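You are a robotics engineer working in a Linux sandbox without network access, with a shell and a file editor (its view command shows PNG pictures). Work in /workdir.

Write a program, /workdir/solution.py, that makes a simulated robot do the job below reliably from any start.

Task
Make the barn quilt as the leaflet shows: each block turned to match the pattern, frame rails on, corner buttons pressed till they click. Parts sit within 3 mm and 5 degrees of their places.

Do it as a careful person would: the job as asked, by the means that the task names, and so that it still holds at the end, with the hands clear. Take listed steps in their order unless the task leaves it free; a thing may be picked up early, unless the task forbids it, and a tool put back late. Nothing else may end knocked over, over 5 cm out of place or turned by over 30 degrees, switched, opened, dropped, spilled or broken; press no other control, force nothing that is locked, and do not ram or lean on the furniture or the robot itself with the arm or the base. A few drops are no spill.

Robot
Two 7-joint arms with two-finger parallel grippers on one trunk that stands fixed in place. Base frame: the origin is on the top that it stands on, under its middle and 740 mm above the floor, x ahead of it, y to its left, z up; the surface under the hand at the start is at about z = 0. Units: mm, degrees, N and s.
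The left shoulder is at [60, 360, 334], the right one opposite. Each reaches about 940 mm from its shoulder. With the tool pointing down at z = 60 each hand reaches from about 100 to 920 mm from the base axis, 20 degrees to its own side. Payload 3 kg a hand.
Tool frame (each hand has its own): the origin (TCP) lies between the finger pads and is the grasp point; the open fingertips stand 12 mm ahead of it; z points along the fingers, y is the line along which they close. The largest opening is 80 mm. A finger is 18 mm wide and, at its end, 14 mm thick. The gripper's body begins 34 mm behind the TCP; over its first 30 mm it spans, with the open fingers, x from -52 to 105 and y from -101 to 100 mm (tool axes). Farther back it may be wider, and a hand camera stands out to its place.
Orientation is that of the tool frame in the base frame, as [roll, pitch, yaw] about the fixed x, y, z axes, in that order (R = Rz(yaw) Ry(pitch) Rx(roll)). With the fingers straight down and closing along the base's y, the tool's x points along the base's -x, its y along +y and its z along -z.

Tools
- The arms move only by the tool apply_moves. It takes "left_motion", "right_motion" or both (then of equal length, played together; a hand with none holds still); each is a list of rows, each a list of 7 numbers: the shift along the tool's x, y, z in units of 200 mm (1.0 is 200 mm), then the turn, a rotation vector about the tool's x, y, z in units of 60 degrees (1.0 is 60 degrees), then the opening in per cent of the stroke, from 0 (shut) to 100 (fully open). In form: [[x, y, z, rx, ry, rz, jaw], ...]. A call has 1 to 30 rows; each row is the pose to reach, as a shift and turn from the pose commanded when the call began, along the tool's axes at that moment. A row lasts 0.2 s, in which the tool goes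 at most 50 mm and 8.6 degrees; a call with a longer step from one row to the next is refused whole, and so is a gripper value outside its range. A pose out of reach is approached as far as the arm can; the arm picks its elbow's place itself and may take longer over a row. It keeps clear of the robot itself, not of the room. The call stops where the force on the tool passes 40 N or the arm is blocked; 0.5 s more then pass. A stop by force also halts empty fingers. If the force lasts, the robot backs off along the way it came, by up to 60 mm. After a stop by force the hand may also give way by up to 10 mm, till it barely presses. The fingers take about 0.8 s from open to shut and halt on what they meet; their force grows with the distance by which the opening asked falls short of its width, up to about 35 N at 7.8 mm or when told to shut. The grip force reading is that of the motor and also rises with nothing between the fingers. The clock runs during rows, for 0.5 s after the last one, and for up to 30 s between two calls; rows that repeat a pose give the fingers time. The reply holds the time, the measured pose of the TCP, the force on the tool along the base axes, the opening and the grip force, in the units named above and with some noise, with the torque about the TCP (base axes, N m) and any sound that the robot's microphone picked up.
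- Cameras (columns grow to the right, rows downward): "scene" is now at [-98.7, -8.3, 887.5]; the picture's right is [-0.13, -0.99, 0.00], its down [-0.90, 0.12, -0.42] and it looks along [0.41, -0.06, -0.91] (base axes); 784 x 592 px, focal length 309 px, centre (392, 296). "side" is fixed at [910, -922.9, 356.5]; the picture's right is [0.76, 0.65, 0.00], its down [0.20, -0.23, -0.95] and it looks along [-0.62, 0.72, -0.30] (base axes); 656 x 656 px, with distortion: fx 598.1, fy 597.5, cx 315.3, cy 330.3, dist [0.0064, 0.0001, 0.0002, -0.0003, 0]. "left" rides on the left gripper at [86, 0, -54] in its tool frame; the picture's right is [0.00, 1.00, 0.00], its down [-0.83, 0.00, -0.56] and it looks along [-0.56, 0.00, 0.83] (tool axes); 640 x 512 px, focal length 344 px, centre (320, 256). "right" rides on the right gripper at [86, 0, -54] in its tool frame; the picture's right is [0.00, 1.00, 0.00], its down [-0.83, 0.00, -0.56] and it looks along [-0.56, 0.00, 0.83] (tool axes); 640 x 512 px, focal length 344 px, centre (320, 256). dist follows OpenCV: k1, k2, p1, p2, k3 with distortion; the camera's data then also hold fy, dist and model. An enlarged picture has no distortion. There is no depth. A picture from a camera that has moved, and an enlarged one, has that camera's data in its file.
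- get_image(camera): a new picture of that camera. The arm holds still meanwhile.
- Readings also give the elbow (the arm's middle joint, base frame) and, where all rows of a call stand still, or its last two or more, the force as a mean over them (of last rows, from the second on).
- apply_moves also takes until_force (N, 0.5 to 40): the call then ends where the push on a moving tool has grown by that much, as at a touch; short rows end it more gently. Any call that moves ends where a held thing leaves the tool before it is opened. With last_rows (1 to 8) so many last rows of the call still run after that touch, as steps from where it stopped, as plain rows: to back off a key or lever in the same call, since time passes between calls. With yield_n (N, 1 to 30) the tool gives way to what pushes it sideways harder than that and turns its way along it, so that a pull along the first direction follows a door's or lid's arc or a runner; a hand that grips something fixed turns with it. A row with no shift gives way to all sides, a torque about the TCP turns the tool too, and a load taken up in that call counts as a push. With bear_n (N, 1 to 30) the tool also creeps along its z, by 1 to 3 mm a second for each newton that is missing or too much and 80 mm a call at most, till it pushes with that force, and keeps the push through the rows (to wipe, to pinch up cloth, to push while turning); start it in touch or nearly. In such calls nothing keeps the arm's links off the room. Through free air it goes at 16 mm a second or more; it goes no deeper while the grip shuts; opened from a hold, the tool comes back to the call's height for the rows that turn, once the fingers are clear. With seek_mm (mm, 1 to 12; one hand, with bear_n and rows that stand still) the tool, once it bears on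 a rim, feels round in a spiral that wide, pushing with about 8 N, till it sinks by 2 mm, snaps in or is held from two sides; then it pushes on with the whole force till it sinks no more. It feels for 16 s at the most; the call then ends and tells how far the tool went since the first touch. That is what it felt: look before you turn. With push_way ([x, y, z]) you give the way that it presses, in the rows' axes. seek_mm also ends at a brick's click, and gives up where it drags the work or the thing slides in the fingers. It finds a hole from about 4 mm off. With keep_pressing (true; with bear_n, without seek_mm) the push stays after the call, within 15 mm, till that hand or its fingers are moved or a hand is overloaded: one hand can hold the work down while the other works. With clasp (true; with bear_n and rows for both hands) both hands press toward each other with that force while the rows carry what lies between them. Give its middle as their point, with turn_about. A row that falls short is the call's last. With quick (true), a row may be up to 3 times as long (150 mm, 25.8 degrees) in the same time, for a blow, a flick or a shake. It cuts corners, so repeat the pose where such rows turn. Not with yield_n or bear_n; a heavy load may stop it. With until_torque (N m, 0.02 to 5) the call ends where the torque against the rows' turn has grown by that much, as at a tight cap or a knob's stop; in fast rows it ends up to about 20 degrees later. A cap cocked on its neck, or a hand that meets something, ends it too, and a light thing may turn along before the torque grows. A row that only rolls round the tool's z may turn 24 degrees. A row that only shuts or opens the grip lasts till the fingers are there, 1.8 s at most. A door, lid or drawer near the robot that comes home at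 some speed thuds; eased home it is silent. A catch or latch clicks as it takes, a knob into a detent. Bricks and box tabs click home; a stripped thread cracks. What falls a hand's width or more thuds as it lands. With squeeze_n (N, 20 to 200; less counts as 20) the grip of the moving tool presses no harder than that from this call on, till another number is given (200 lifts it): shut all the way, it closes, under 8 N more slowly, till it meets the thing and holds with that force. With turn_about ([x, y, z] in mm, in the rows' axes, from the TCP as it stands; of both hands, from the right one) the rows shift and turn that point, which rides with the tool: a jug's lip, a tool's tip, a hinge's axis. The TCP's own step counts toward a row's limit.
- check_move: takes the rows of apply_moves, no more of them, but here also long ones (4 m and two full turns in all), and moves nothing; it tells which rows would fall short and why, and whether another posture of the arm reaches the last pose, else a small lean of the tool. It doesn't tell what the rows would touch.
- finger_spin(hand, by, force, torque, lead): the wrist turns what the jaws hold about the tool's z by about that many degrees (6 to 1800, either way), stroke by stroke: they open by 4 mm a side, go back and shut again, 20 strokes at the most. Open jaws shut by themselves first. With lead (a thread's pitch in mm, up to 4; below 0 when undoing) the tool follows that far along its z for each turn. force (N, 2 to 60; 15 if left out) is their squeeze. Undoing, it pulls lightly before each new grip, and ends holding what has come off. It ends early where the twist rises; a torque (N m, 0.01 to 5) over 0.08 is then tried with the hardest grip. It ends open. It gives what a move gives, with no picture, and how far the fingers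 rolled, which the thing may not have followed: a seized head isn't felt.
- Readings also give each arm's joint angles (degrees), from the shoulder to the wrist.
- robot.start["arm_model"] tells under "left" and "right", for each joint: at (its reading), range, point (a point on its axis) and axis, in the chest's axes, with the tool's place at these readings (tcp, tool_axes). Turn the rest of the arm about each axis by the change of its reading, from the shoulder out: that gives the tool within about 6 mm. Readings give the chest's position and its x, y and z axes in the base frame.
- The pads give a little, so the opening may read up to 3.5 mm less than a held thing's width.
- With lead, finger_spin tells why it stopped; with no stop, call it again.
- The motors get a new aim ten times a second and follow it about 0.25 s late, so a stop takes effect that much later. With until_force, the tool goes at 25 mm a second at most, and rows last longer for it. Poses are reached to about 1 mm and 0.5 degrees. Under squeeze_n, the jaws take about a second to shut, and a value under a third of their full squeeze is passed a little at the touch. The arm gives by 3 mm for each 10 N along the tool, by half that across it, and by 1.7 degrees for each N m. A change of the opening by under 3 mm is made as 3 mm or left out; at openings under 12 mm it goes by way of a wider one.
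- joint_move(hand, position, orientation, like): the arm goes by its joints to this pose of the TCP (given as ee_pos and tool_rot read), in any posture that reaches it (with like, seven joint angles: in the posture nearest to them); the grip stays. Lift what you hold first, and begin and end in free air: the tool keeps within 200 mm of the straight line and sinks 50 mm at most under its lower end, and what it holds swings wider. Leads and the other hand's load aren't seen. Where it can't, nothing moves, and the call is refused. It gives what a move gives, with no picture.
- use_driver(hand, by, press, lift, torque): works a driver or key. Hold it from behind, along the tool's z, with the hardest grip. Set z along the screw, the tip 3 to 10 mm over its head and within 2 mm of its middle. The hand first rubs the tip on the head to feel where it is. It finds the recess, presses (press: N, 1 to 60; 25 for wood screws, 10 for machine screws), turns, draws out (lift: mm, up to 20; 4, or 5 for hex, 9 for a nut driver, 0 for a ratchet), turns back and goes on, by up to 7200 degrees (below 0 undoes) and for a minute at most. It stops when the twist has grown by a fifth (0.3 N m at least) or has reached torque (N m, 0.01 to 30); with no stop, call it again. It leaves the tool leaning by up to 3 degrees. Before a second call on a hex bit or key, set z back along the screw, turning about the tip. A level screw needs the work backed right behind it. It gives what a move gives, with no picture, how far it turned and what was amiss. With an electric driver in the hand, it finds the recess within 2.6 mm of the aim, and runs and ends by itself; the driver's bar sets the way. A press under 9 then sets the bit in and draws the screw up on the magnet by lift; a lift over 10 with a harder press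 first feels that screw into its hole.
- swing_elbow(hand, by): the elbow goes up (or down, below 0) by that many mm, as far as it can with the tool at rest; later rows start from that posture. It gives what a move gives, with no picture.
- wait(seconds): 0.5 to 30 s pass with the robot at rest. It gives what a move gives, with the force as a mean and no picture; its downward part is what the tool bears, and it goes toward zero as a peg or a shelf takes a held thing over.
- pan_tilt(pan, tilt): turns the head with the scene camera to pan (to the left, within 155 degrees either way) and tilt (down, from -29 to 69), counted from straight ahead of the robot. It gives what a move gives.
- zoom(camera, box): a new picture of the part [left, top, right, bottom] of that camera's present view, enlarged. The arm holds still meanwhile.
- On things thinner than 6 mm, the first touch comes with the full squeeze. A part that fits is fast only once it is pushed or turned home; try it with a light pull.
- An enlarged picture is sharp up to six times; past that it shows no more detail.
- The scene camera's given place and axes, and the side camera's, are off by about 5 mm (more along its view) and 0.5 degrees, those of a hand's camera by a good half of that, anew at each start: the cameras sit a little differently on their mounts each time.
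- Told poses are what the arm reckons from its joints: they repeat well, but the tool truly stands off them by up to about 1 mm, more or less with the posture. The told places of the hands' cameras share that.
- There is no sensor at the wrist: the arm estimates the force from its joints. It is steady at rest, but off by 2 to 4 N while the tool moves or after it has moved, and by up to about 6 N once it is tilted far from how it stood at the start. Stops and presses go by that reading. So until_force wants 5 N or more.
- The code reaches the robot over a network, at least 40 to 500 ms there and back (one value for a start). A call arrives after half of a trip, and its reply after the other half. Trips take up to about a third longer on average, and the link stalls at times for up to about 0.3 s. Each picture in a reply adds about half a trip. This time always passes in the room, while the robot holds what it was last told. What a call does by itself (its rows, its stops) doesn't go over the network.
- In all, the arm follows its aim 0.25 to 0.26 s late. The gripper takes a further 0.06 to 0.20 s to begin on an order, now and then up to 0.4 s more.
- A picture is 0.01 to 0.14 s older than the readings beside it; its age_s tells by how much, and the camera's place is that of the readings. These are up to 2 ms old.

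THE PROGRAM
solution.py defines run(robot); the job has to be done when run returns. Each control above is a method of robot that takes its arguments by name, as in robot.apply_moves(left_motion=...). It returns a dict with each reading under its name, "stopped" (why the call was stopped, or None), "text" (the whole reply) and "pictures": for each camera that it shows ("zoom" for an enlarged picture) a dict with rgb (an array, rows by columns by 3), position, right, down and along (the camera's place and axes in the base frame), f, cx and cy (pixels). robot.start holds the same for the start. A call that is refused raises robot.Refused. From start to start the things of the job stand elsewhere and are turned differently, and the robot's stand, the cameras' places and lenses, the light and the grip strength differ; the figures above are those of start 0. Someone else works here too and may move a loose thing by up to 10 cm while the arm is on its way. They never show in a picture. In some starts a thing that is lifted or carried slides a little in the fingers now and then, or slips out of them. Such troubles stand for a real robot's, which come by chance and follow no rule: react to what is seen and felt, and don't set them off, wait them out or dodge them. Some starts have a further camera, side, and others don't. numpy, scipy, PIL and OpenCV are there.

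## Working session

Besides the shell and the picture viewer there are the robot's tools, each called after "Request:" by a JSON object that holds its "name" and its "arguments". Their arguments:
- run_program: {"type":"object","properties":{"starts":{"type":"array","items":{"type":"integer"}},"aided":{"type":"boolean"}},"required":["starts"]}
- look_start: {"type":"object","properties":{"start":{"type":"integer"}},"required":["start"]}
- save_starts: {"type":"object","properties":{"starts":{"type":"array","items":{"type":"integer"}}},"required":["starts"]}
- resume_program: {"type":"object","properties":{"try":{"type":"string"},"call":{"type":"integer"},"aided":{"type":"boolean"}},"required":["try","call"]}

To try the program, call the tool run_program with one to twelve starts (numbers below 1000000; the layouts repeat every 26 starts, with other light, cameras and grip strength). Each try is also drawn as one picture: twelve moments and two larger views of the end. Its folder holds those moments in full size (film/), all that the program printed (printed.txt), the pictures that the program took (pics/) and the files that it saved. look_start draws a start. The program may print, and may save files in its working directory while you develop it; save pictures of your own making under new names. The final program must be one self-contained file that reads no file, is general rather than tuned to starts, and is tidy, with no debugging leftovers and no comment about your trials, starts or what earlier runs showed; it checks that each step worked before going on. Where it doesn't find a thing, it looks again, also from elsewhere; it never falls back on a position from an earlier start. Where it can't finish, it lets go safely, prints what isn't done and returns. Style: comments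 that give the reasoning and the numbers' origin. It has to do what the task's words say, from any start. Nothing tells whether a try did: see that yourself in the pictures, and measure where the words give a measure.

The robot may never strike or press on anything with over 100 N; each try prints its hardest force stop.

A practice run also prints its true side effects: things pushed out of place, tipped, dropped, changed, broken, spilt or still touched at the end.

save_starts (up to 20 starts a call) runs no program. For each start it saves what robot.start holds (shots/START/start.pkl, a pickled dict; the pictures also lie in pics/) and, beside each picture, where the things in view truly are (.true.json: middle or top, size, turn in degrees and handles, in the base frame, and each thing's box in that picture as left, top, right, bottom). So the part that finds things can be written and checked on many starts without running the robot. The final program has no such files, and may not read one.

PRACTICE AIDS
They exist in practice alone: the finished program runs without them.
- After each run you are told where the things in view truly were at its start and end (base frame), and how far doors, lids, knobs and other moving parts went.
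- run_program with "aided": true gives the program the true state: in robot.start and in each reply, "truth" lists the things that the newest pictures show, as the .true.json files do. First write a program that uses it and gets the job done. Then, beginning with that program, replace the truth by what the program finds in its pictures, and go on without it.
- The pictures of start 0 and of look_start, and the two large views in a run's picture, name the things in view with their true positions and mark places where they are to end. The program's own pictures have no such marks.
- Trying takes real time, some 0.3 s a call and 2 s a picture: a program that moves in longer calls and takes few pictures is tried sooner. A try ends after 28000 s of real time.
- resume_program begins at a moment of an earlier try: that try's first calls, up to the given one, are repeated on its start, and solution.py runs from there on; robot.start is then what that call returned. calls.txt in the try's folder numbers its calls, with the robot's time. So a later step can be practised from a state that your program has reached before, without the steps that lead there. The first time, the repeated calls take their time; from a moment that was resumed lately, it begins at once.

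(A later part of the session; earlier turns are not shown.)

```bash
    os.makedirs('/workdir/dev/sim',exist_ok=True)
    for i in sys.argv[1:]: one(int(i),int(os.environ.get('SEED',0)))
E
python dev/sim.py 0; tail -30 dev/sim/0.txt | cut -c1-220
```

```text
0 filled 16 t=697 cpu=126 pics=155 err=1.1 (-19.9, 196, {'other': (-19, [267, 202, 346])}) [] ['SLIDE', 'right blue', 'right blue', 'right red', 'plan kept changing', 'plan kept changing', 'plan kept changing', 'plan kept changing', 'plan kept changing', 'plan kept changing', 'plan kept changing', 'plan kept changing'] Setback: the plan kept changing
591 s: the plan kept changing
601 s: the plan kept changing
612 s: the plan kept changing
623 s: the plan kept changing
633 s: the plan kept changing
644 s: the plan kept changing
654 s: the plan kept changing
665 s: the plan kept changing
675 s: the plan kept changing
686 s: the plan kept changing
697 s: the plan kept changing
Traceback (most recent call last):
  File "/workdir/dev/sim.py", line 8, in one
    try: run(f)
         ~~~^^^
  File "/workdir/dev/_all.py", line 1783, in run
    Job(robot).build()
    ~~~~~~~~~~~~~~~~^^
  File "/workdir/dev/_all.py", line 1771, in build
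    self.step(kind)
    ~~~~~~~~~^^^^^^
  File "/workdir/dev/_all.py", line 1744, in step
    if self.place_one(hand, kind):
       ~~~~~~~~~~~~~~^^^^^^^^^^^^
  File "/workdir/dev/_all.py", line 1684, in place_one
    plan = self.take(lambda: self.plan(hand, self.map.loose(kind), [
  File "/workdir/dev/_all.py", line 1541, in take
    raise Setback("the plan kept changing")
Setback: the plan kept changing/workdir/dev/_all.py:114: RuntimeWarning: invalid value encountered in multiply
  return np.vstack([np.c_[radius * np.cos(angle), radius * np.sin(angle), np.full(sides, z)]
```

```bash
cd /workdir; wc -l src/*.py; grep -n -B3 -A6 "^1[89][0-9] s\|^2[0-1][0-9] s" dev/sim/0.txt | cut -c1-200 | head -50
```

```text
  115 src/a_base.py
  142 src/b_kit.py
  141 src/c_arm.py
  301 src/d_vision.py
  129 src/e_room.py
  301 src/f_plan.py
  117 src/g_rig.py
  113 src/h_map.py
  424 src/i_job.py
 1783 total
24-press 9 32.42671883356901 [0, 0, 0] force ['click']
25-share 1.0
26-175 s: a blue striped block is in place
27:194 s: the right hand has set a blue striped block aside
28-miss [ 0.62  1.11 15.58] held [-0.16  0.44  0.23  0.3   0.24  0.09] (np.float64(0.7914893617021277), array([ 363.31, -248.16,   -0.19]), np.float64(-34.94553770022379))
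29-miss [0.11 0.05 0.17] held [-0.18  0.46  0.22  0.42  0.15  0.13] (np.float64(0.7995391705069125), array([ 363.36, -248.14,   -0.24]), np.float64(-34.929859863232515))
30-down False 24.53938301404654 24.587014533161266 [0, 0, 0] None
31-press 9 32.652275761933325 [0, 0, 0] force ['click']
32-share 1.0
33-226 s: a blue striped block is in place
```

```bash
cd /workdir; python - <<'E'
exec(open('dev/sub.py').read())
sub('i_job.py','self.map.observe(view, np.inf)','self.map.observe(view, 1500)')
sub('i_job.py','''        for _ in range(4):
            self.travel(hand, plan.entry)
            if rig.openings[hand] < plan.opening - 3:
                rig.jaws(hand, STROKE)
            self.look(hand)
            plan = make_plan()
            if plan is None or np.abs(plan.entry - rig.posture(hand)).max() < 12:
                break
        else:
            raise Setback("the plan kept changing")
        if plan is None:
            return None
''','''        for _ in range(3):
            self.travel(hand, plan.entry)
            if rig.openings[hand] < plan.opening - 3:
                rig.jaws(hand, STROKE)
            self.look(hand)
            plan = make_plan()
            if plan is None:
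                return None
            if np.abs(plan.entry - rig.posture(hand)).max() < 5:
                break
        else:
            self.travel(hand, plan.entry)
''')
sub('f_plan.py','''    takes = [(cost + np.linalg.norm((q - posture) * JOINT_EFFORT) / 100, part, grasp, opening, q) for part in parts
             for cost, grasp, opening, q in picks(motion, ground, part.T, width, part_grasps(kind, aside))]
''','''    tool = tool_at(motion.hand, posture)
    takes = []
    for part in parts:
        for cost, grasp, opening, q in picks(motion, ground, part.T, width, part_grasps(kind, aside)):
            there = gap(part.T @ grasp, tool) < 110 and angle_between(part.T @ grasp, tool) < 6      # no reason to leave
            takes.append((cost + np.linalg.norm((q - posture) * JOINT_EFFORT) / 100 - 1.5 * there, part, grasp, opening, q))
''')
E
python - <<'E'
s=open('/workdir/dev/fake.py').read()
s=s.replace("round(s.t),why(m,s.q[h],finger_points(s.w[h])))","round(s.t),why(m,s.q[h],finger_points(s.w[h])),[f.name for f in traceback.extract_stack()[-6:-1]],np.int32(s.q[h]).tolist(),np.int32(s.q[OTHER[h]]).tolist())")
open('/workdir/dev/fake.py','w').write(s)
E
cat > dev/z_debug.py <<'E'


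# ---- development only: record every call
import pickle as _pickle, traceback as _tb, time as _time
class _Rec:
    def __init__(s, robot):
        s._r = robot; s.Refused = robot.Refused; s.start = robot.start; s.log = [('start', {}, s._strip(robot.start))]
    def _strip(s, r):
        r = dict(r); r['pictures'] = {k: {a: b for a, b in dict(p).items() if a != 'rgb'} for k, p in (r.get('pictures') or {}).items()}; return r
    def __getattr__(s, name):
        def f(**kw):
            try: r = getattr(s._r, name)(**kw)
            except s.Refused as e:
                s.log.append((name, kw, str(e))); print('REFUSED', name, str(e)[:200]); raise
            s.log.append((name, kw, s._strip(r))); return r
        return f
_run = run
def run(robot):
    np.set_printoptions(suppress=True, precision=1, linewidth=200, legacy='1.25')
    rec = _Rec(robot); t0 = _time.time(); out = open('log.txt', 'w')
    import builtins
    def _print(*a):
        builtins.print(f'[{len(rec.log) - 1}]', *a, file=out, flush=True)
    globals()['print'] = _print
    try: _run(rec)
    except Exception: _tb.print_exc(file=out); builtins.print(_tb.format_exc()[-400:])
    finally:
        _pickle.dump(rec.log, open('calls.pkl', 'wb')); builtins.print('real', round(_time.time() - t0), 'cpu', round(_time.process_time())); out.close()
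E
cat > dev/build.sh <<'E'
cd /workdir; cat src/[a-z]_*.py > solution.py; [ "$1" = final ] || cat dev/z_debug.py >> solution.py; python -c "import ast;ast.parse(open('solution.py').read())"; wc -l solution.py
E
(python dev/sim.py 0 & python dev/sim.py 3; wait)
```

```text
3 filled 0 t=54 cpu=8 pics=16 err=0 (61.5, 30) ['short', 'short'] ['SLIDE', 'right hand fell short of its aim'] Setback: the right hand fell short of its aim
0 filled 16 t=638 cpu=51 pics=195 err=1.2 (-19.8, 195, {'other': (-19, [267, 202, 346])}, ['travel', 'swing', 'joint_move', 'call', 'joint_move'], [54, 34, 11, -105, 41, 121, 94], [-25, -54, 0, -150, 0, 95, 20]) ['short', 'fell corner button 62->32'] ['SLIDE', 'right blue', 'right blue', 'right red', 'right hand fell short of its aim', 'there is no way for right arm', 'there is no way for right arm', 'there is no way for right arm', 'there is no way for right arm', 'there is no way for right arm', 'there is no way for right arm', 'there is no way for right arm'] Setback: there is no way for the right arm
```

```bash
cd /workdir; tail -32 dev/sim/3.txt | grep -v '\^\^' | cut -c1-200; grep -n -B4 "fell short" dev/sim/0.txt | cut -c1-200
```

```text
  File "/workdir/dev/_all.py", line 1735, in slide_board
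    self.rise(hand)
  File "/workdir/dev/_all.py", line 1393, in rise
    rig.move(hand, way[0] if way else [shift(z=60) @ rig.tool(hand)])
  File "/workdir/dev/_all.py", line 1184, in move
    raise Setback(f"the {hand} hand fell short of its aim")
Setback: the right hand fell short of its aim

During handling of the above exception, another exception occurred:

Traceback (most recent call last):
  File "/workdir/dev/sim.py", line 8, in one
    try: run(f)
  File "/workdir/dev/_all.py", line 1787, in run
    Job(robot).build()
  File "/workdir/dev/_all.py", line 1781, in build
    self.recover()
  File "/workdir/dev/_all.py", line 1767, in recover
    self.rise(hand)
  File "/workdir/dev/_all.py", line 1393, in rise
    rig.move(hand, way[0] if way else [shift(z=60) @ rig.tool(hand)])
  File "/workdir/dev/_all.py", line 1184, in move
    raise Setback(f"the {hand} hand fell short of its aim")
Setback: the right hand fell short of its aim
98-press 15 44.084310321747466 [0, 0, 0] force ['click']
99-share 1.0
100-553 s: a corner button is in place
101-miss [ 1.4   1.13 32.32] held [-1.49  0.23  4.37  0.02 -4.83  0.01] (np.float64(0.8928571428571429), array([ 362.98, -248.37,    0.24]), np.float64(-34.97582828135618))
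102:569 s: the right hand fell short of its aim
```

```bash
cd /workdir; python - <<'E'
exec(open('dev/sub.py').read())
sub('f_plan.py','''    def clearance(self, q, load):
        """What is left of the least margin of postures q; the margins cover the model's errors."""''','''    def gaps(self, q, load):
        """What is left of each margin in postures q; the margins cover the model's errors."""''')
sub('f_plan.py','''        return np.concatenate(gaps, -1).min(-1)
''','''        return np.concatenate(gaps, -1)
''')
sub('f_plan.py','clearance = self.clearance(q, load)\n','clearance = self.gaps(q, load).min(-1)\n')
sub('f_plan.py','least = min(0, self.clearance(q, load) - 2)','least = np.minimum(self.gaps(q, load) - 2, 0)')
sub('f_plan.py','& (self.clearance(moved, load) > least)','& (self.gaps(moved, load) > least).all(1)')
sub('f_plan.py','''    def way_out(self, q, T, load):
        """From a pose near the table up into free air, slanting off where the way up is barred."""
        outward = turn(2, self.polar(T)[1])
        ends = [(0, 0, 100), (50, 0, 80), (100, 0, 65), (-70, 0, 65), (0, 70, 65), (0, -70, 65)]
        return self.follow(q, [along(T, [shift(z=HOVER) @ T, shift(*outward[:3, :3] @ end) @ T]) for end in ends], load)
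''','''    def way_out(self, q, T, load, lift=HOVER):
        """From a pose near the table straight up by lift, then into free air, slanting off where
        the way up is barred."""
        outward, hover = turn(2, self.polar(T)[1])[:3, :3], shift(z=lift) @ T
        ends = [(0, 0, 70), (50, 0, 50), (100, 0, 35), (-70, 0, 35), (0, 70, 35), (0, -70, 35)]
        return self.follow(q, [along(T, [hover, shift(*outward @ end) @ hover]) for end in ends], load)
''')
sub('f_plan.py','''        """The clearance of postures for a move by the joints with an open hand."""
        lowest = apply(tool_at(self.hand, q), OPEN_HAND)[..., 2].min(-1)
        return np.minimum(self.clearance(q, finger_points(STROKE)[::4]), lowest - FREE_AIR)
''','''        """The gaps of postures for a move by the joints with an empty hand."""
        lowest = apply(tool_at(self.hand, q), EMPTY_HAND)[..., 2].min(-1, keepdims=True)
        return np.concatenate([self.gaps(q, EMPTY_FINGERS), lowest - FREE_AIR], -1)
''')
sub('f_plan.py','least = min(0, self.in_free_air(np.array([start, goal])).min() - 2)','least = np.minimum(self.in_free_air(np.array([start, goal])).min(0) - 2, 0)')
sub('f_plan.py','return self.in_free_air(A[:, None] + shares[:, None] * (B - A)[:, None]).min(1) > least','return (self.in_free_air(A[:, None] + shares[:, None] * (B - A)[:, None]) > least).all((1, 2))')
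sub('f_plan.py','stops[self.in_free_air(stops) > 15]','stops[self.in_free_air(stops).min(1) > 15]')
sub('f_plan.py','self.solve(poses, OPEN_HAND)','self.solve(poses, EMPTY_FINGERS)')
sub('f_plan.py','OPEN_HAND = hand_points(STROKE)\n','''AJAR = 30.0           # the opening of an empty hand on its way
EMPTY_HAND, EMPTY_FINGERS = hand_points(AJAR), finger_points(AJAR)[::4]
''')
sub('i_job.py','''        if apply(rig.tool(hand), OPEN_HAND)[:, 2].min() < FREE_AIR + 3:
            way = self.motion(hand).way_out(rig.posture(hand), rig.tool(hand), finger_points(rig.width(hand))[::2])
            rig.move(hand, way[0] if way else [shift(z=60) @ rig.tool(hand)])
''','''        tool = rig.tool(hand)
        lowest = apply(tool, EMPTY_HAND)[:, 2].min()
        if lowest < FREE_AIR + 10:
            lift = max(self.map.ground().top + 5 - lowest, 0)
            way = self.motion(hand).way_out(rig.posture(hand), tool, finger_points(rig.width(hand))[::2], lift)
            rig.move(hand, way[0] if way else [shift(z=lift) @ tool])
        if rig.openings[hand] > AJAR:
            rig.jaws(hand, AJAR)
''')
sub('i_job.py','options[self.motion(hand).in_free_air(options) > 25]','options[self.motion(hand).in_free_air(options).min(1) > 25]')
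sub('i_job.py','''rig.tool(hand)[2, 3], 1)) @ rig.tool(hand)])''','''rig.tool(hand)[2, 3], 1)) @ rig.tool(hand)], opening=AJAR)''')
sub('i_job.py','''            if rig.openings[hand] < plan.opening - 3:
                rig.jaws(hand, STROKE)
''','')
sub('i_job.py','''        rig.move(hand, [shift(z=HOVER) @ before @ plan.grasp], opening=plan.opening)
''','''        rig.jaws(hand, plan.opening)
        rig.move(hand, [shift(z=HOVER) @ before @ plan.grasp])
''')
sub('i_job.py','rig.move(hand, [shift(z=15) @ start], opening=STROKE)','rig.move(hand, [start])')
sub('i_job.py','''        prior = axes @ doubt([4, 1, 4], [0.7, 5, 0.7]) @ axes.T
        fit = Fit(view, tool @ guess, kind.outlines, prior, (8, 4, 1.5))
''','''        fit, slid = (Fit(view, tool @ guess, kind.outlines, axes @ prior @ axes.T, spans) for prior, spans in (
            (doubt([1, 1, 0.7], [0.5, 0.3, 0.5]), (2.5, 1.5)), (doubt([4, 1, 4], [0.7, 4, 0.7]), (9, 4, 1.5))))
        print("held counts", fit.count, slid.count, fit.visible, step_of(inverse(fit.T) @ slid.T) * [1, 1, 1, 57, 57, 57])
        if slid.count > 1.15 * fit.count + 2:      # stray edges must not pass for a slide
            fit = slid
''')
s=open('/workdir/dev/fake.py').read()
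s=s.replace("c=m.clearance(s.q[h],finger_points(s.w[h]))","c=m.gaps(s.q[h],finger_points(s.w[h])).min()")
open('/workdir/dev/fake.py','w').write(s)
E
sed -i 's/m.clearance(q,load)/m.gaps(q,load).min(-1)/' dev/diag.py
(python dev/sim.py 0 & python dev/sim.py 3; wait); grep "held counts" dev/sim/0.txt | tail -8
```

```text
3 filled 17 t=644 cpu=30 pics=112 err=1.4 (-0.2, 557) [] ['there is no way for right arm', 'right blue', 'there is no way for right arm', 'right red', 'right frame rail', 'right frame rail', 'right corner button'] 
0 filled 12 t=528 cpu=68 pics=92 err=0.9 (3.2, 202) [] ['SLIDE', 'right blue', 'right blue', 'thing is not where it was', 'right frame rail', 'right frame rail', 'no frame rail can be reached', 'no frame rail can be reached', 'no frame rail can be reached', 'no frame rail can be reached', 'no frame rail can be reached', 'no frame rail can be reached'] Setback: no frame rail can be reached
held counts 91 91 91 [-0.    0.02  0.01  0.05  0.03 -0.  ]
held counts 91 91 91 [-0.    0.01  0.    0.05  0.01 -0.  ]
held counts 91 91 91 [-0.01  0.01  0.01  0.03  0.02 -0.  ]
held counts 91 90 91 [ 0.   -0.    0.   -0.01  0.   -0.  ]
held counts 60 60 63 [-0.01 -0.01  0.05 -0.02 -0.01  0.  ]
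held counts 62 62 63 [-0.   -0.    0.02 -0.    0.01 -0.  ]
held counts 91 91 91 [-0.01  0.01  0.02  0.03  0.02 -0.  ]
held counts 91 91 91 [-0.01  0.01  0.02  0.02  0.02 -0.  ]
```

```bash
cd /workdir; cat > dev/t7.py <<'E'
exec(open('/workdir/dev/sim.py').read().split("if __name__")[0])
import copy
i=int(sys.argv[1]);word=sys.argv[2]
f=Fake(i);job=Job(f)
class Stop(Exception):pass
_S=Setback.__init__
def init(s,m):
    if word in m:
        fr=sys._getframe(1);loc={k:v for k,v in fr.f_locals.items() if k in('q','hand','kind')}
        pickle.dump((job.map,job.parking,job.rig.refused,job.rig.reading,loc,f.parts,f.board),open('/workdir/dev/state%d.pkl'%i,'wb'));cv2.imwrite('/workdir/dev/a.png',f.last[:,:,::-1]);raise Stop
    _S(s,m)
Setback.__init__=init
with contextlib.redirect_stdout(io.StringIO()):
    try: job.build()
    except Stop: pass
E
(python dev/t7.py 0 "can be reached" & python dev/t7.py 3 "no way"; wait)
cat > dev/t8.py <<'E'
exec(open('/workdir/dev/sim.py').read().split("if __name__")[0])
m,park,ref,r,loc,parts,board=pickle.load(open('dev/state3.pkl','rb'));mo=Motion('right',m.room,park['left'],[]);q0=postures(r)['right']
print(park,q0,loc,tool_at('right',loc['q'])[:3,3],why(mo,q0,EMPTY_FINGERS),why(mo,loc['q'],EMPTY_FINGERS))
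m,park,ref,r,loc,parts,board=pickle.load(open('dev/state0.pkl','rb'));mo=Motion('right',m.room,park['left'],[]);print(park,ref,m.board.T[:3,3])
for p in m.parts: print(p.kind.name,p.T[:2,3],yaw_of(p.T).round(),p.blur,len(picks(mo,m.ground(),p.T,2*p.kind.half[1],part_grasps(p.kind,False))),len(m.free_spots(p,'right',[])))
for p in parts: print('true',p.kind.name,p.T[:2,3],yaw_of(p.T).round())
for pl in m.board.open_places(RAIL):
    T=m.board.T@pl.on_board;print(T[:2,3],yaw_of(T));G=list(part_grasps(RAIL,False));P=T@np.array([g for g,c in G]);lift=release_lift(m.ground(),P,24);P[:,2,3]+=lift;q,c=mo.solve(P,finger_points(34)[::2])
    print([(int(heading(P[k])),round(float(G[k][1]),1),round(float(lift[k]),1),round(float(c[k]),1)) for k in range(len(G)) if c[k]<99][:20])
E
python dev/t8.py
```

```text
{'left': array([ -25.,  -55.,    0., -150.,    0.,   95.,   20.]), 'right': array([  25.,  -10.,    0., -125.,    0.,  115.,    0.])} [  39.9    -8.13   17.79 -165.96    5.69  157.65   11.33] {'hand': 'right', 'q': array([  71.33,   53.43,   -2.46,  -77.81,   -1.99,  145.88, -121.45])} [339.27 372.3   87.42] {} {}
{'left': array([ -25.,  -55.,    0., -150.,    0.,   95.,   20.]), 'right': array([-125.,  -10.,    0., -125.,    0.,  115.,    0.])} {'left': [], 'right': []} [ 363.17 -248.      0.  ]Traceback (most recent call last):
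  File "/workdir/dev/t8.py", line 5, in <module>
    for p in m.parts: print(p.kind.name,p.T[:2,3],yaw_of(p.T).round(),p.blur,len(picks(mo,m.ground(),p.T,2*p.kind.half[1],part_grasps(p.kind,False))),len(m.free_spots(p,'right',[])))
                                                                                          ~~~~~~~~^^
  File "/workdir/dev/_all.py", line 1279, in ground
    return Ground(self.board_solids() + [part.corners() for part in self.parts if part is not without])
                  ~~~~~~~~~~~~~~~~~^^
  File "/workdir/dev/_all.py", line 1276, in board_solids
    return [apply(self.board.T, solid) for solid in self.board.solids()]
                                                    ~~~~~~~~~~~~~~~~~^^
  File "/workdir/dev/_all.py", line 244, in solids
    return [SLAB] + [apply(p.on_board, p.kind.corners if p.filled else PEGS[p.kind]) for p in self.places]
                                                                       ~~~~^^^^^^^^
KeyError: <__main__.Kind object at 0x7ff90c8a7770>
```

```bash
cd /workdir; python - <<'E'
exec(open('dev/sub.py').read())
sub('f_plan.py','''        # Stops on the way are drawn from postures with the arm pulled up and the fingers down.
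''','''        # Stops on the way mix the joints of both ends; half of them have the arm pulled right up.
''')
sub('f_plan.py','''        stops[:, 0] += random.normal(0, 25, 300)
        stops[:, [1, 3]] = random.uniform((-70, -165), (25, -70), (300, 2))
        stops[:, 5] = np.maximum(stops[:, 1] - stops[:, 3], 70)
''','''        stops[:, :2] += random.normal((0, -10), (25, 12), (300, 2))
        stops[::2, [1, 3]] = random.uniform((-70, -165), (25, -70), (150, 2))
        stops[::2, 5] = np.maximum(stops[::2, 1] - stops[::2, 3], 70)
''')
sub('i_job.py','''        """Park where the arm hides little of the table's middle from the head camera."""''','''        """Park where the arm neither hides the table from the head camera nor stands over it."""''')
sub('i_job.py','''        options = np.array([fold''','''        columns = spots[:, None] + lattice([0], [0], (300, 400, 500, 600))

        def cost(q):
            balls = ball_centres(link_frames(hand, q))
            return ((ball_gaps(rays, balls, BALL_RADIUS).min(1) < 0).mean() + abs(q[0] - rig.posture(hand)[0]) / 4000
                    + (ball_gaps(columns, balls, BALL_RADIUS).min(1) < 100).mean())

        options = np.array([fold''')
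sub('i_job.py','''        costs = [(ball_gaps(rays, ball_centres(link_frames(hand, q)), BALL_RADIUS).min(1) < 0).mean()
                 + np.abs(q - rig.posture(hand))[0] / 4000 for q in options]
        for q in options[np.argsort(costs)]:
''','''        for q in sorted(options, key=cost):
''')
E
cat >> dev/world.py <<'E'
def _kind(n): return [k for k in STEPS if k.name==n][0]
Kind.__reduce__=lambda s:(_kind,(s.name,))
E
cat > dev/t9.py <<'E'
exec(open('/workdir/dev/sim.py').read().split("if __name__")[0])
for i in range(26):
    f=Fake(i);job=Job(f);rig=job.rig;job.map=Map(room_of(i));o=[]
    sw=rig.swing;rig.swing=lambda h,r:(o.append(np.int32(r)[:,[0,1,3]].tolist()),sw(h,r))
    for hand in SHOULDERS:
        rig.move(hand,[shift(z=max(380-rig.tool(hand)[2,3],1))@rig.tool(hand)],opening=30);job.choose_parking(hand)
    print(i,round(yaw_of(job.map.room.table)),o,f.minclear[:2],round(f.t))
E
(python dev/t7.py 0 "can be reached" & python dev/t9.py; wait); sed -i 2,3d dev/t8.py; python dev/t8.py
```

```text
0 44 [[[-25, -55, -150]], [[-125, -10, -125]]] (99, None) 10
1 46 [[[-25, -55, -150]], [[-100, -10, -125]]] (99, None) 10
2 0 [[[50, -10, -125]], [[-150, -10, -125]]] (99, None) 12
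3 0 [[[-3, -4, -107], [75, -10, -125]], [[-150, -10, -125]]] (99, None) 12
4 0 [[[125, -10, -125]], [[-150, -10, -125]]] (99, None) 15
5 45 [[[-25, -55, -150]], [[-125, -10, -125]]] (99, None) 10
6 0 [[[75, -10, -125]], [[-150, -10, -125]]] (99, None) 13
7 0 [[[125, -10, -125]], [[-150, -10, -125]]] (99, None) 14
8 45 [[[-25, -55, -150]], [[-125, -10, -125]]] (99, None) 10
9 45 [[[-25, -55, -150]], [[-125, -10, -125]]] (99, None) 10
10 0 [[[-12, 5, -109], [50, -10, -125]], [[-150, -10, -125]]] (99, None) 10
11 0 [[[25, -10, -125]], [[-150, -10, -125]]] (99, None) 11
12 45 [[[-25, -55, -150]], [[-125, -10, -125]]] (99, None) 9
13 46 [[[-25, -55, -150]], [[-125, -10, -125]]] (99, None) 10
14 45 [[[-25, -55, -150]], [[-125, -10, -125]]] (99, None) 10
15 0 [[[0, -8, -123], [50, -10, -125]], [[-150, -10, -125]]] (99, None) 10
16 44 [[[-25, -55, -150]], [[-125, -10, -125]]] (99, None) 11
17 0 [[[24, 4, -112], [125, -10, -125]], [[-150, -10, -125]]] (99, None) 14
18 0 [[[125, -10, -125]], [[-150, -10, -125]]] (70.3, 8) 15
19 46 [[[-25, -55, -150]], [[-125, -10, -125]]] (99, None) 10
20 45 [[[-25, -55, -150]], [[-125, -10, -125]]] (99, None) 11
21 0 [[[-18, -7, -108], [25, -10, -125]], [[-150, -10, -125]]] (99, None) 12
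22 0 [[[18, -8, -124], [25, -10, -125]], [[-150, -10, -125]]] (99, None) 12
23 44 [[[-25, -55, -150]], [[-125, -10, -125]]] (99, None) 10
24 0 [[[13, -1, -118], [50, -10, -125]], [[-150, -10, -125]]] (99, None) 11
25 45 [[[-25, -55, -150]], [[-125, -10, -125]]] (99, None) 12
{'left': array([ -25.,  -55.,    0., -150.,    0.,   95.,   20.]), 'right': array([-125.,  -10.,    0., -125.,    0.,  115.,    0.])} {'left': [], 'right': []} [ 363.17 -248.      0.  ]
corner button [ 627.1  -382.98] 0.0 0.6825000081930214 96 84
corner button [ 576.71 -310.92] -0.0 0.5250193765373508 94 84
corner button [ 524.8  -229.55] 0.0 1.0328096729271898 56 84
corner button [ 624.43 -297.51] -0.0 1.1074667882894709 45 84
frame rail [ 632.62 -564.07] 47.0 inf 80 21
true frame rail [ 632.19 -564.  ] 47.0
true corner button [ 525. -229.] -129.0
true corner button [ 577. -311.] 140.0
true corner button [ 627.52 -382.36] 0.0
true corner button [ 624.41 -296.67] 0.0
[ 296.09 -304.19] 129.94886919845757
[(129, 0.0, 12.5, 2.7), (129, 5.4, 8.0, 2.7), (129, 1.0, 12.5, 0.8), (129, 6.4, 8.0, 0.8), (129, 2.0, 12.5, 3.0), (129, 7.4, 8.0, 3.0), (129, 3.0, 12.5, 2.7), (129, 8.4, 8.0, 2.7), (129, 1.0, 12.5, 3.0), (129, 6.4, 8.0, 3.0), (129, 2.0, 12.5, 3.0), (129, 7.4, 8.0, 3.0), (129, 3.0, 12.5, 3.0), (129, 8.4, 8.0, 3.0), (129, 4.0, 12.5, 4.0), (129, 9.4, 8.0, 4.0), (129, 1.0, 12.5, 2.6), (129, 6.4, 8.0, 2.6), (129, 2.0, 12.5, 0.0), (129, 7.4, 8.0, 0.0)]
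```

```bash
cd /workdir; cat > dev/t8.py <<'E'
exec(open('/workdir/dev/sim.py').read().split("if __name__")[0])
m,park,ref,r,loc,parts,board=pickle.load(open('dev/state0.pkl','rb'));mo=Motion('right',m.room,park['left'],[])
for n in('way_out','carry'):
    def wrapf(f,n):
        def g(*a,**k):
            x=f(*a,**k);print(n,np.int32(a[0]),int(heading(a[1])),round(lean_of(a[1]@FINGERS_DOWN)),a[1][:3,3].round(),bool(x));return x
        return g
    setattr(mo,n,wrapf(getattr(mo,n),n))
b=m.board
p=plan_transfer(mo,m.ground(),m.loose(RAIL),[(b.T@pl.on_board@T,0,pl) for pl in b.open_places(RAIL) for T in RAIL.turns],False,postures(r)['right'])
ims=[pickle.load(open(f'shots/{i}/start.pkl','rb'))['pictures']['scene']['rgb'][:,:,::-1] for i in (2,3,4,6,7,10,11,15,17,18,21,22)]
sheet(ims,4,sc=.5)
E
python dev/t8.py | head -14
```

```text
way_out [ -19   39    0 -112    0  151  -21] 47 0 [ 633. -564.   20.] True
carry [ -19   39    0 -112    0  151  -21] 47 0 [ 633. -564.   20.] False
way_out [ -18   40    0 -110    0  150  -20] 47 0 [ 645. -551.   20.] True
carry [ -18   40    0 -110    0  150  -20] 47 0 [ 645. -551.   20.] False
way_out [  -8   41   -9 -106  -11  140   -8] 47 15 [ 633. -564.   22.] True
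carry [  -8   41   -9 -106  -11  140   -8] 47 15 [ 633. -564.   22.] False
way_out [ -21   38    0 -113    0  152  -23] 47 0 [ 620. -577.   20.] True
carry [ -21   38    0 -113    0  152  -23] 47 0 [ 620. -577.   20.] False
way_out [  -9   40   -9 -108  -11  141   -9] 47 15 [ 620. -577.   22.] True
carry [  -9   40   -9 -108  -11  141   -9] 47 15 [ 620. -577.   22.] False
way_out [ -21   38    0 -113    0  152  -23] 47 0 [ 620. -577.   20.] True
carry [ -21   38    0 -113    0  152  -23] 47 0 [ 620. -577.   20.] False
way_out [ -18   40    0 -110    0  150  -20] 47 0 [ 645. -551.   20.] True
carry [ -18   40    0 -110    0  150  -20] 47 0 [ 645. -551.   20.] False
```

```bash
cd /workdir; python - <<'E'
exec(open('dev/sub.py').read())
s=open('src/f_plan.py').read()
a=s.index('    def solve(self, goals, load):');b=s.index('    def follow(')
s=s[:a]+'''    def settle(self, guesses, goals, load):
        """The postures that guesses lead to at goal poses, and their awkwardness, which grows
        near a margin or a joint's stop and is infinite where the pose can't be taken."""
        q, arrived = reach(self.hand, guesses, goals, 25)
        clearance, slack = self.gaps(q, load).min(-1), np.minimum(q - LOWEST, HIGHEST - q).min(1)
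        cost = np.maximum(15 - clearance, 0) / 5 + np.maximum(6 - slack, 0) / 2
        return q, np.where(arrived & (clearance > 0), cost, np.inf)

    def solve(self, goals, load):
        """The same without guesses; the elbow is swung aside only where that helps much."""
        postures, costs = np.zeros((len(goals), 7)), np.full(len(goals), np.inf)
        for swing in (0, 45, -45):
            todo = np.flatnonzero(costs > 3)
            if len(todo):
                q, cost = self.settle(first_guess(self.hand, goals[todo], swing), goals[todo], load)
                better = cost + abs(swing) / 30 < costs[todo]
                postures[todo[better]], costs[todo[better]] = q[better], cost[better] + abs(swing) / 30
        return postures, costs

    def descend(self, guesses, ends, load):
        """Settle at the height of a carry over each end pose, then down at it."""
        above, high_cost = self.settle(guesses, shift(z=30) @ ends, load)
        q, cost = self.settle(above, ends, load)
        return q, np.maximum(cost, high_cost)

'''+s[b:]
open('src/f_plan.py','w').write(s)
sub('f_plan.py','''        x, y = T[:2, 3] - SHOULDERS[self.hand]
''','''        x, y = np.moveaxis(T[..., :2, 3] - SHOULDERS[self.hand], -1, 0)
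''')
sub('f_plan.py','''        spin = wrap(heading(B) - heading(A) - self.polar(B)[1] + self.polar(A)[1])
        spin += 360 * np.round((q[6] - spin) / 360)      # the way round that the last joint allows
''','''        spin = q[6] - self.swung(q, A, B)[6]
''')
sub('f_plan.py','''    def arc(self, A, toward, spin):''','''    def swung(self, q, A, B):
        """Postures q at poses A, turned by the first and last joints to face poses B.  The last
        joint's range is under a full turn, which decides the way round."""
        q, sweep = q.copy(), self.polar(B)[1] - self.polar(A)[1]
        q[..., 0] += sweep
        q[..., 6] = wrap(q[..., 6] + sweep - heading(B) + heading(A))
        return q

    def arc(self, A, toward, spin):''')
sub('f_plan.py','''        postures, costs = motion.solve(ends, finger_points(width + 10)[::2])
''','''        starts = np.array([take[4] for take, _ in batch])
        guesses = motion.swung(starts, tool_at(motion.hand, starts), ends)
        postures, costs = motion.descend(np.clip(guesses, LOWEST, HIGHEST), ends, finger_points(width + 10)[::2])
''')
sub('f_plan.py','''            ends = shift(z=12) @ T @ np.array(wanted)[:, None] @ easy
            costs = motion.solve(ends.reshape(-1, 4, 4), finger_points(2 * kind.half[1] + 10)[::2])[1]
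            if (costs.reshape(len(wanted), -1).min(1) > 3).any():''','''            ends = (shift(z=10) @ T @ np.array(wanted)[:, None] @ easy).reshape(-1, 4, 4)
            _, costs = motion.descend(first_guess(motion.hand, ends, 0), ends, finger_points(2 * kind.half[1] + 10)[::2])
            if (costs.reshape(len(wanted), -1).min(1) > 1.5).any():''')
E
(python dev/sim.py 0 & python dev/sim.py 3; wait)
```

```text
3 filled 12 t=512 cpu=29 pics=88 err=1.3 (0.2, 449) [] ['right red', 'SLIDE', 'right blue', 'right frame rail', 'right frame rail', 'no frame rail can be reached', 'no frame rail can be reached', 'no frame rail can be reached', 'no frame rail can be reached', 'no frame rail can be reached', 'no frame rail can be reached', 'no frame rail can be reached'] Setback: no frame rail can be reached
0 filled 17 t=691 cpu=42 pics=192 err=1.2 (1.1, 375) [] ['right frame rail', 'right corner button', 'SLIDE', 'right blue', 'right blue', "right arm can't go planned way", 'right red', 'corner button does not sit in its place', 'board is not to be seen', 'board is not to be seen', 'board is not to be seen', 'board is not to be seen'] Setback: the board is not to be seen
```

View /workdir/dev/a.png

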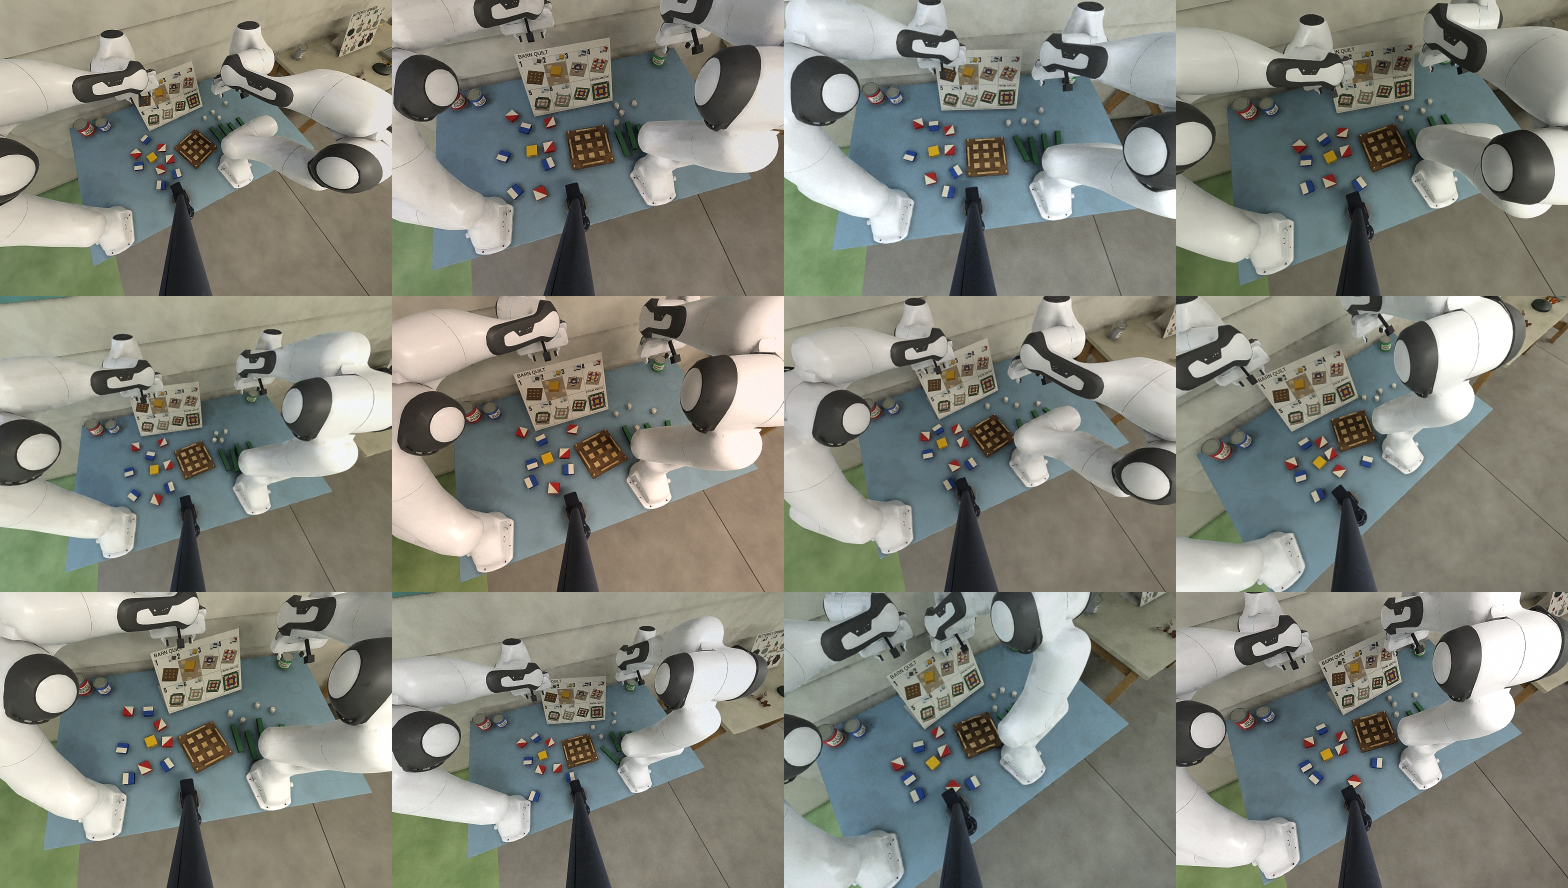

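```bash
cd /workdir; bash dev/build.sh; (nohup python dev/sim.py 1 2 4 5 6 7 8 9 10 11 12 13 > dev/batchA.txt 2>&1 &); (nohup python dev/sim.py 14 15 16 17 18 19 20 21 22 23 24 25 > dev/batchB.txt 2>&1 &); sleep 1
```

```text
1849 solution.py
```

Request:
{"name": "run_program", "arguments": {"starts": [0,4], "aided": true}}

```text
start 0: the program ran to its end; ended at 509 s after 258 calls; force stops 0; side effects: none; picture: runs/009_start0/film.png
truly, at the start (base frame, mm): quilt backing board middle [338.0, -248.0, 14.0], turned -35.0 degrees; yellow block middle [171.0, -59.0, 10.0], turned -43.0 degrees; blue striped block middle [154.0, -164.0, 10.0], turned 79.0 degrees; blue striped block middle [98.0, 26.0, 10.0], turned -53.0 degrees; blue striped block middle [227.0, 41.0, 10.0], turned 130.0 degrees; blue striped block middle [35.0, -182.0, 10.0], turned -131.0 degrees; red triangle block middle [186.0, 136.0, 10.0], turned 135.0 degrees; red triangle block middle [92.0, -100.0, 10.0], turned -58.0 degrees; red triangle block middle [253.0, -95.0, 10.0], turned -133.0 degrees; red triangle block middle [311.0, -40.0, 10.0], turned 36.0 degrees; green frame rail middle [456.0, -373.0, 10.0], turned 47.0 degrees; green frame rail middle [481.0, -415.0, 10.0], turned 48.0 degrees; green frame rail middle [520.0, -467.0, 10.0], turned 39.0 degrees; green frame rail middle [585.0, -511.0, 10.0], turned 67.0 degrees; white corner button middle [525.0, -229.0, 16.0], turned -39.0 degrees; white corner button middle [577.0, -311.0, 16.0], turned -40.0 degrees
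truly, at the end (base frame, mm): quilt backing board middle [339.0, -247.0, 14.0], turned -35.0 degrees; yellow block middle [338.0, -248.0, 22.0], turned 55.0 degrees; blue striped block middle [379.0, -276.0, 22.0], turned 55.0 degrees; blue striped block middle [98.0, 26.0, 10.0], turned -53.0 degrees; blue striped block middle [367.0, -207.0, 22.0], turned 144.0 degrees; blue striped block middle [342.0, -494.0, 10.0], turned -131.0 degrees; red triangle block middle [186.0, 136.0, 10.0], turned 135.0 degrees; red triangle block middle [92.0, -100.0, 10.0], turned -58.0 degrees; red triangle block middle [257.0, -98.0, 10.0], turned -127.0 degrees; red triangle block middle [311.0, -40.0, 10.0], turned 36.0 degrees; green frame rail middle [456.0, -373.0, 10.0], turned 47.0 degrees; green frame rail middle [481.0, -415.0, 10.0], turned 48.0 degrees; green frame rail middle [520.0, -467.0, 10.0], turned 39.0 degrees; green frame rail middle [585.0, -511.0, 10.0], turned 67.0 degrees; white corner button middle [462.0, -604.0, 16.0], turned -39.0 degrees; white corner button middle [703.0, -504.0, 16.0], turned -41.0 degrees
swing(hand, route)
    ~~~~~~~~~^^^^^^^^^^^^^
  File "solution.py", line 1237, in swing
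    self.joint_move(hand, start + (goal - start) * (k + 1) / pieces)
    ~~~~~~~~~~~~~~~^^^^^^^^^^^^^^^^^^^^^^^^^^^^^^^^^^^^^^^^^^^^^^^^^
  File "solution.py", line 1251, in joint_move
    raise Setback(f"the {hand} arm did not come to its posture")
<run_path>.Setback: the right arm did not come to its posture

real 1481 cpu 156

start 4: the program ran to its end; ended at 359 s after 288 calls; force stops 1, the hardest at 42 N; side effects: none; picture: runs/009_start4/film.png
truly, at the start (base frame, mm): quilt backing board middle [240.0, -89.0, 14.0], turned -93.0 degrees; yellow block middle [297.0, 169.0, 10.0], turned -83.0 degrees; blue striped block middle [177.0, 67.0, 10.0], turned 26.0 degrees; blue striped block middle [286.0, 286.0, 10.0], turned -112.0 degrees; blue striped block middle [445.0, 164.0, 10.0], turned 90.0 degrees; blue striped block middle [85.0, 108.0, 10.0], turned 163.0 degrees; red triangle block middle [469.0, 246.0, 10.0], turned 99.0 degrees; red triangle block middle [158.0, 187.0, 10.0], turned -82.0 degrees; red triangle block middle [294.0, 89.0, 10.0], turned 178.0 degrees; red triangle block middle [406.0, 85.0, 10.0], turned 7.0 degrees; green frame rail middle [261.0, -270.0, 10.0], turned 13.0 degrees; green frame rail middle [241.0, -329.0, 10.0], turned -2.0 degrees; green frame rail middle [252.0, -397.0, 10.0], turned -7.0 degrees; green frame rail middle [260.0, -466.0, 10.0], turned -14.0 degrees; white corner button middle [413.0, -232.0, 16.0], turned -123.0 degrees; white corner button middle [413.0, -317.0, 16.0], turned -58.0 degrees
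truly, at the end (base frame, mm): quilt backing board middle [264.0, -63.0, 14.0], turned -78.0 degrees; yellow block middle [263.0, -63.0, 22.0], turned -78.0 degrees; blue striped block middle [253.0, -14.0, 22.0], turned -168.0 degrees; blue striped block middle [253.0, -13.0, 62.0], turned -168.0 degrees; blue striped block middle [313.0, -53.0, 22.0], turned 102.0 degrees; blue striped block middle [253.0, -14.0, 42.0], turned -169.0 degrees; red triangle block middle [469.0, 246.0, 10.0], turned 99.0 degrees; red triangle block middle [158.0, 187.0, 10.0], turned -82.0 degrees; red triangle block middle [294.0, 89.0, 10.0], turned 178.0 degrees; red triangle block middle [406.0, 85.0, 10.0], turned 7.0 degrees; green frame rail middle [261.0, -270.0, 10.0], turned 13.0 degrees; green frame rail middle [241.0, -329.0, 10.0], turned -2.0 degrees; green frame rail middle [252.0, -397.0, 10.0], turned -7.0 degrees; green frame rail middle [260.0, -466.0, 10.0], turned -14.0 degrees; white corner button middle [413.0, -232.0, 16.0], turned -123.0 degrees; white corner button middle [413.0, -317.0, 16.0], turned -58.0 degrees
n.py", line 1821, in run
    Job(robot).build()
    ~~~~~~~~~~~~~~~~^^
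  File "solution.py", line 1809, in build
    self.step(kind)
    ~~~~~~~~~^^^^^^
  File "solution.py", line 1779, in step
    self.search(kind)
    ~~~~~~~~~~~^^^^^^
  File "solution.py", line 1555, in search
    raise Setback(f"no loose {kind.name} is to be seen")
<run_path>.Setback: no loose blue striped block is to be seen

real 1007 cpu 41
```

```bash
cd /workdir; ls runs/009_start0 | head; grep -v "^ \|held counts" runs/009_start0/log.txt | cut -c1-230 | head -60; echo; grep -v "^ \|held counts" runs/009_start4/log.txt | cut -c1-230| head -48
```

```text
calls.pkl
calls.txt
film
film.png
log.txt
pics
printed.txt
solution.py
[45] 79 s: the right hand has set a corner button aside
[64] 110 s: the right hand has set a corner button aside
[83] 148 s: the right hand has set a corner button aside
[103] 208 s: the right hand has set a corner button aside
[122] 265 s: the right hand has set a corner button aside
[136] 315 s: the right hand was stopped: stopped in row 5 (right hand): the held thing left the tool; the commanded pose is now the measured one
[164] miss [ 0.6  2.  14.6] held [-0.8  0.2  0.1  0.1  0.1 -0.1] (0.6615120274914089, array([ 337.7, -248. ,    0.8]), -35.42122322148209)
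[167] miss [0.6 0.6 0.6] held [-1.1  0.6  0.2  0.1  0.1 -0.1] (0.7976190476190477, array([ 337.8, -248.1,    1.1]), -35.46320392372522)
[169] down False 16.56179662097716 17.046881793025513 [0.6, -0.2, 0.3] None
[173] press 9 32.41301050240313 [0.8, 1.0, 1.1] stopped in row 12 (right hand): the force on the tool changed by as much as was asked; the commanded pose now lies on the row's line, as far along as the tool got ["stopped in row 12
[177] share 1.0
[177] 376 s: a yellow block is in place
[190] miss [ 0.6  0.8 14.7] held [ 0.1  0.3  0.6  0.1  0.  -0. ] (0.6102088167053364, array([ 337.8, -248.1,    1.1]), -35.431505588470024)
[193] miss [0.1 0.6 0.3] held [ 0.1  0.5  0.8  0.1  0.1 -0.1] (0.6391437308868502, array([ 338. , -248.1,    1. ]), -35.43709528205693)
[195] down False 18.331317891791493 17.436620671214865 [0.0, 1.6, 0.0] None
[199] press 9 32.1 [0.7, 0.8, 0.8] stopped in row 13 (right hand): the force on the tool changed by as much as was asked; the commanded pose now lies on the row's line, as far along as the tool got ["stopped in row 13 (right hand)
[203] share 1.0
[203] 414 s: a blue striped block is in place
[216] miss [ 0.5  2.  15.4] held [-0.8  0.8  0.1  0.2 -0.1 -0.1] (0.8964497041420119, array([ 338.2, -247.6,    0.4]), -35.388906311112294)
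[219] miss [0.8 0.5 0.4] held [-1.   0.3  0.3  0.2 -0.2 -0.1] (0.9357541899441341, array([ 338.2, -247.5,    0.5]), -35.419580236464576)
[221] down False 25.155913338303133 25.33716701546174 [-0.2, 0.0, 0.7] None
[225] press 9 31.996328017763105 [-0.1, 0.7, 1.1] stopped in row 20 (right hand): the force on the tool changed by as much as was asked; the commanded pose now lies on the row's line, as far along as the tool got ["stopped in row 
[229] share 1.0
[229] 453 s: a blue striped block is in place
[229] 453 s: there is no way for the right arm
[229] 453 s: there is no way for the right arm
[246] 482 s: the right hand has set a blue striped block aside
[249] 489 s: the right arm did not come to its posture
[250] 491 s: the right arm did not come to its posture
[251] 494 s: the right arm did not come to its posture
[252] 496 s: the right arm did not come to its posture
[253] 498 s: the right arm did not come to its posture
[254] 500 s: the right arm did not come to its posture
[255] 502 s: the right arm did not come to its posture
[256] 504 s: the right arm did not come to its posture
[257] 507 s: the right arm did not come to its posture
[258] 509 s: the right arm did not come to its posture
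Traceback (most recent call last):
<run_path>.Setback: the right arm did not come to its posture

[49] 70 s: the board is slid into easy reach
[62] miss [ 0.8  0.2 13.2] held [-1.4  0.4 -2.  -0.   0.   0. ] (0.6727272727272727, array([263.4, -63.2,   0.6]), 11.792056848812749)
[65] miss [0.5 0.1 0.2] held [-1.4  0.3 -2.6 -0.1  0.1  0. ] (0.6579572446555819, array([263.5, -63.3,   0.5]), 11.820810335396704)
[66] down False 13.635911735413693 13.996109242258715 [-0.2, 0.4, 2.3] None
[70] press 9 32.51986153094489 [-0.3, 0.0, 1.5] stopped in row 8 (right hand): the force on the tool changed by as much as was asked; the commanded pose now lies on the row's line, as far along as the tool got ["stopped in row 8 (
[74] share 1.0
[74] 99 s: a yellow block is in place
[88] miss [ 0.8  0.9 14.3] held [-0.4  0.4  0.1  0.   0.  -0. ] (0.6739130434782609, array([263.7, -63. ,   0.5]), 11.871300783470035)
[91] miss [0.1 0.4 0.6] held [-0.1  0.4  0.1  0.  -0.  -0. ] (0.7003154574132492, array([263.9, -63. ,   0.3]), 11.827369802335767)
[92] down False 16.971870990739113 16.594065330543927 [-0.5, 0.4, 0.7] None
[96] press 9 32.55120398829338 [-0.2, -1.0, 0.0] stopped in row 13 (right hand): the force on the tool changed by as much as was asked; the commanded pose now lies on the row's line, as far along as the tool got ["stopped in row 1
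[100] share 1.0
[100] 131 s: a blue striped block is in place
[112] 147 s: the right hand was stopped: stopped in row 5 (right hand): the held thing left the tool; the commanded pose is now the measured one
[128] miss [ 0.3  1.8 14.4] held [-0.2  0.1 -0.1  0.  -0.1  0. ] (0.625, array([264.4, -63.1,   0.3]), 11.84008372629337)
[131] miss [0.1 0.2 0.1] held [-0.4 -0.1 -0.2 -0.1 -0.1 -0. ] (0.6349557522123894, array([264.1, -63.1,   0.4]), 11.872884556404173)
[132] down True 22.24545470543951 16.520093727128614 [-0.7, -0.5, 0.8] stopped in row 12 (right hand): the force on the tool changed by as much as was asked; the commanded pose now lies on the row's line, as far along as the tool 
[135] miss [0.2 0.3 0.3] held [-0.2  0.1  0.  -0.1 -0.2 -0.1] (0.6322869955156951, array([264.4, -62.8,   0.5]), 11.846874279650844)
[136] down True 22.35603259818991 16.629693441699487 [-0.2, 0.0, 1.4] stopped in row 12 (right hand): the force on the tool changed by as much as was asked; the commanded pose now lies on the row's line, as far along as the tool g
[139] miss [0.2 0.8 0.6] held [-0.2  0.1  0.2 -0.1 -0.2 -0.1] (0.6383928571428571, array([264.3, -63. ,   0.6]), 11.890947122531175)
[141] down True 22.355479795075958 16.884353504031488 [-0.9, 0.2, 2.1] stopped in row 11 (right hand): the force on the tool changed by as much as was asked; the commanded pose now lies on the row's line, as far along as the tool 
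[142] 187 s: the blue striped block does not go into its place
[158] miss [ 1.   0.8 13.8] held [-1.2  0.2 -0.5 -0.1  0.3  0.1] (0.5055432372505543, array([264. , -63.4,   0.3]), 11.81888899385132)
[161] miss [0.2 0.4 0.2] held [-1.3  0.1 -0.7 -0.1  0.2  0.2] (0.6261682242990654, array([264.2, -63.5,   0.1]), 11.782327003698708)
[162] down True 31.74589040772224 15.964336001017994 [0.9, -0.3, 0.5] stopped in row 4 (right hand): the force on the tool changed by as much as was asked; the commanded pose now lies on the row's line, as far along as the tool go
[165] miss [0.7 0.4 0.4] held [-1.4  0.4 -0.3 -0.   0.2  0.1] (0.5883720930232558, array([264.3, -63.5,   0.1]), 11.837257830639613)
[167] down True 32.11359333548383 16.275605979006265 [0.2, -1.3, 0.3] stopped in row 4 (right hand): the force on the tool changed by as much as was asked; the commanded pose now lies on the row's line, as far along as the tool go
[170] miss [0.1 0.2 1. ] held [-1.5  0.6 -0.4 -0.   0.2  0.1] (0.5944055944055944, array([264. , -63.3,   0.1]), 11.768816676190061)
[171] down True 31.90441176614302 16.164157590686223 [-0.7, -0.1, 0.9] stopped in row 4 (right hand): the force on the tool changed by as much as was asked; the commanded pose now lies on the row's line, as far along as the tool g
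[172] 220 s: the blue striped block does not go into its place
[186] 232 s: there is no way for the right arm
[186] 232 s: there is no way for the right arm
[186] 232 s: there is no way for the right arm
[203] miss [ 0.5  0.2 16.9] held [ 0.4  0.   0.6  0.1 -0.2 -0. ] (0.5336658354114713, array([264.2, -63. ,   0.4]), 11.907517339172294)
[204] 269 s: the right hand was stopped: stopped in row 1 (right hand): the force on the tool passed its limit at 42 N (the readings are from after the stop); the commanded pose is now the measured one
[246] 332 s: no loose blue striped block is to be seen
[256] 339 s: no loose blue striped block is to be seen
[264] 344 s: no loose blue striped block is to be seen
[272] 348 s: no loose blue striped block is to be seen
[280] 352 s: no loose blue striped block is to be seen
[288] 357 s: no loose blue striped block is to be seen
Traceback (most recent call last):
<run_path>.Setback: no loose blue striped block is to be seen
```

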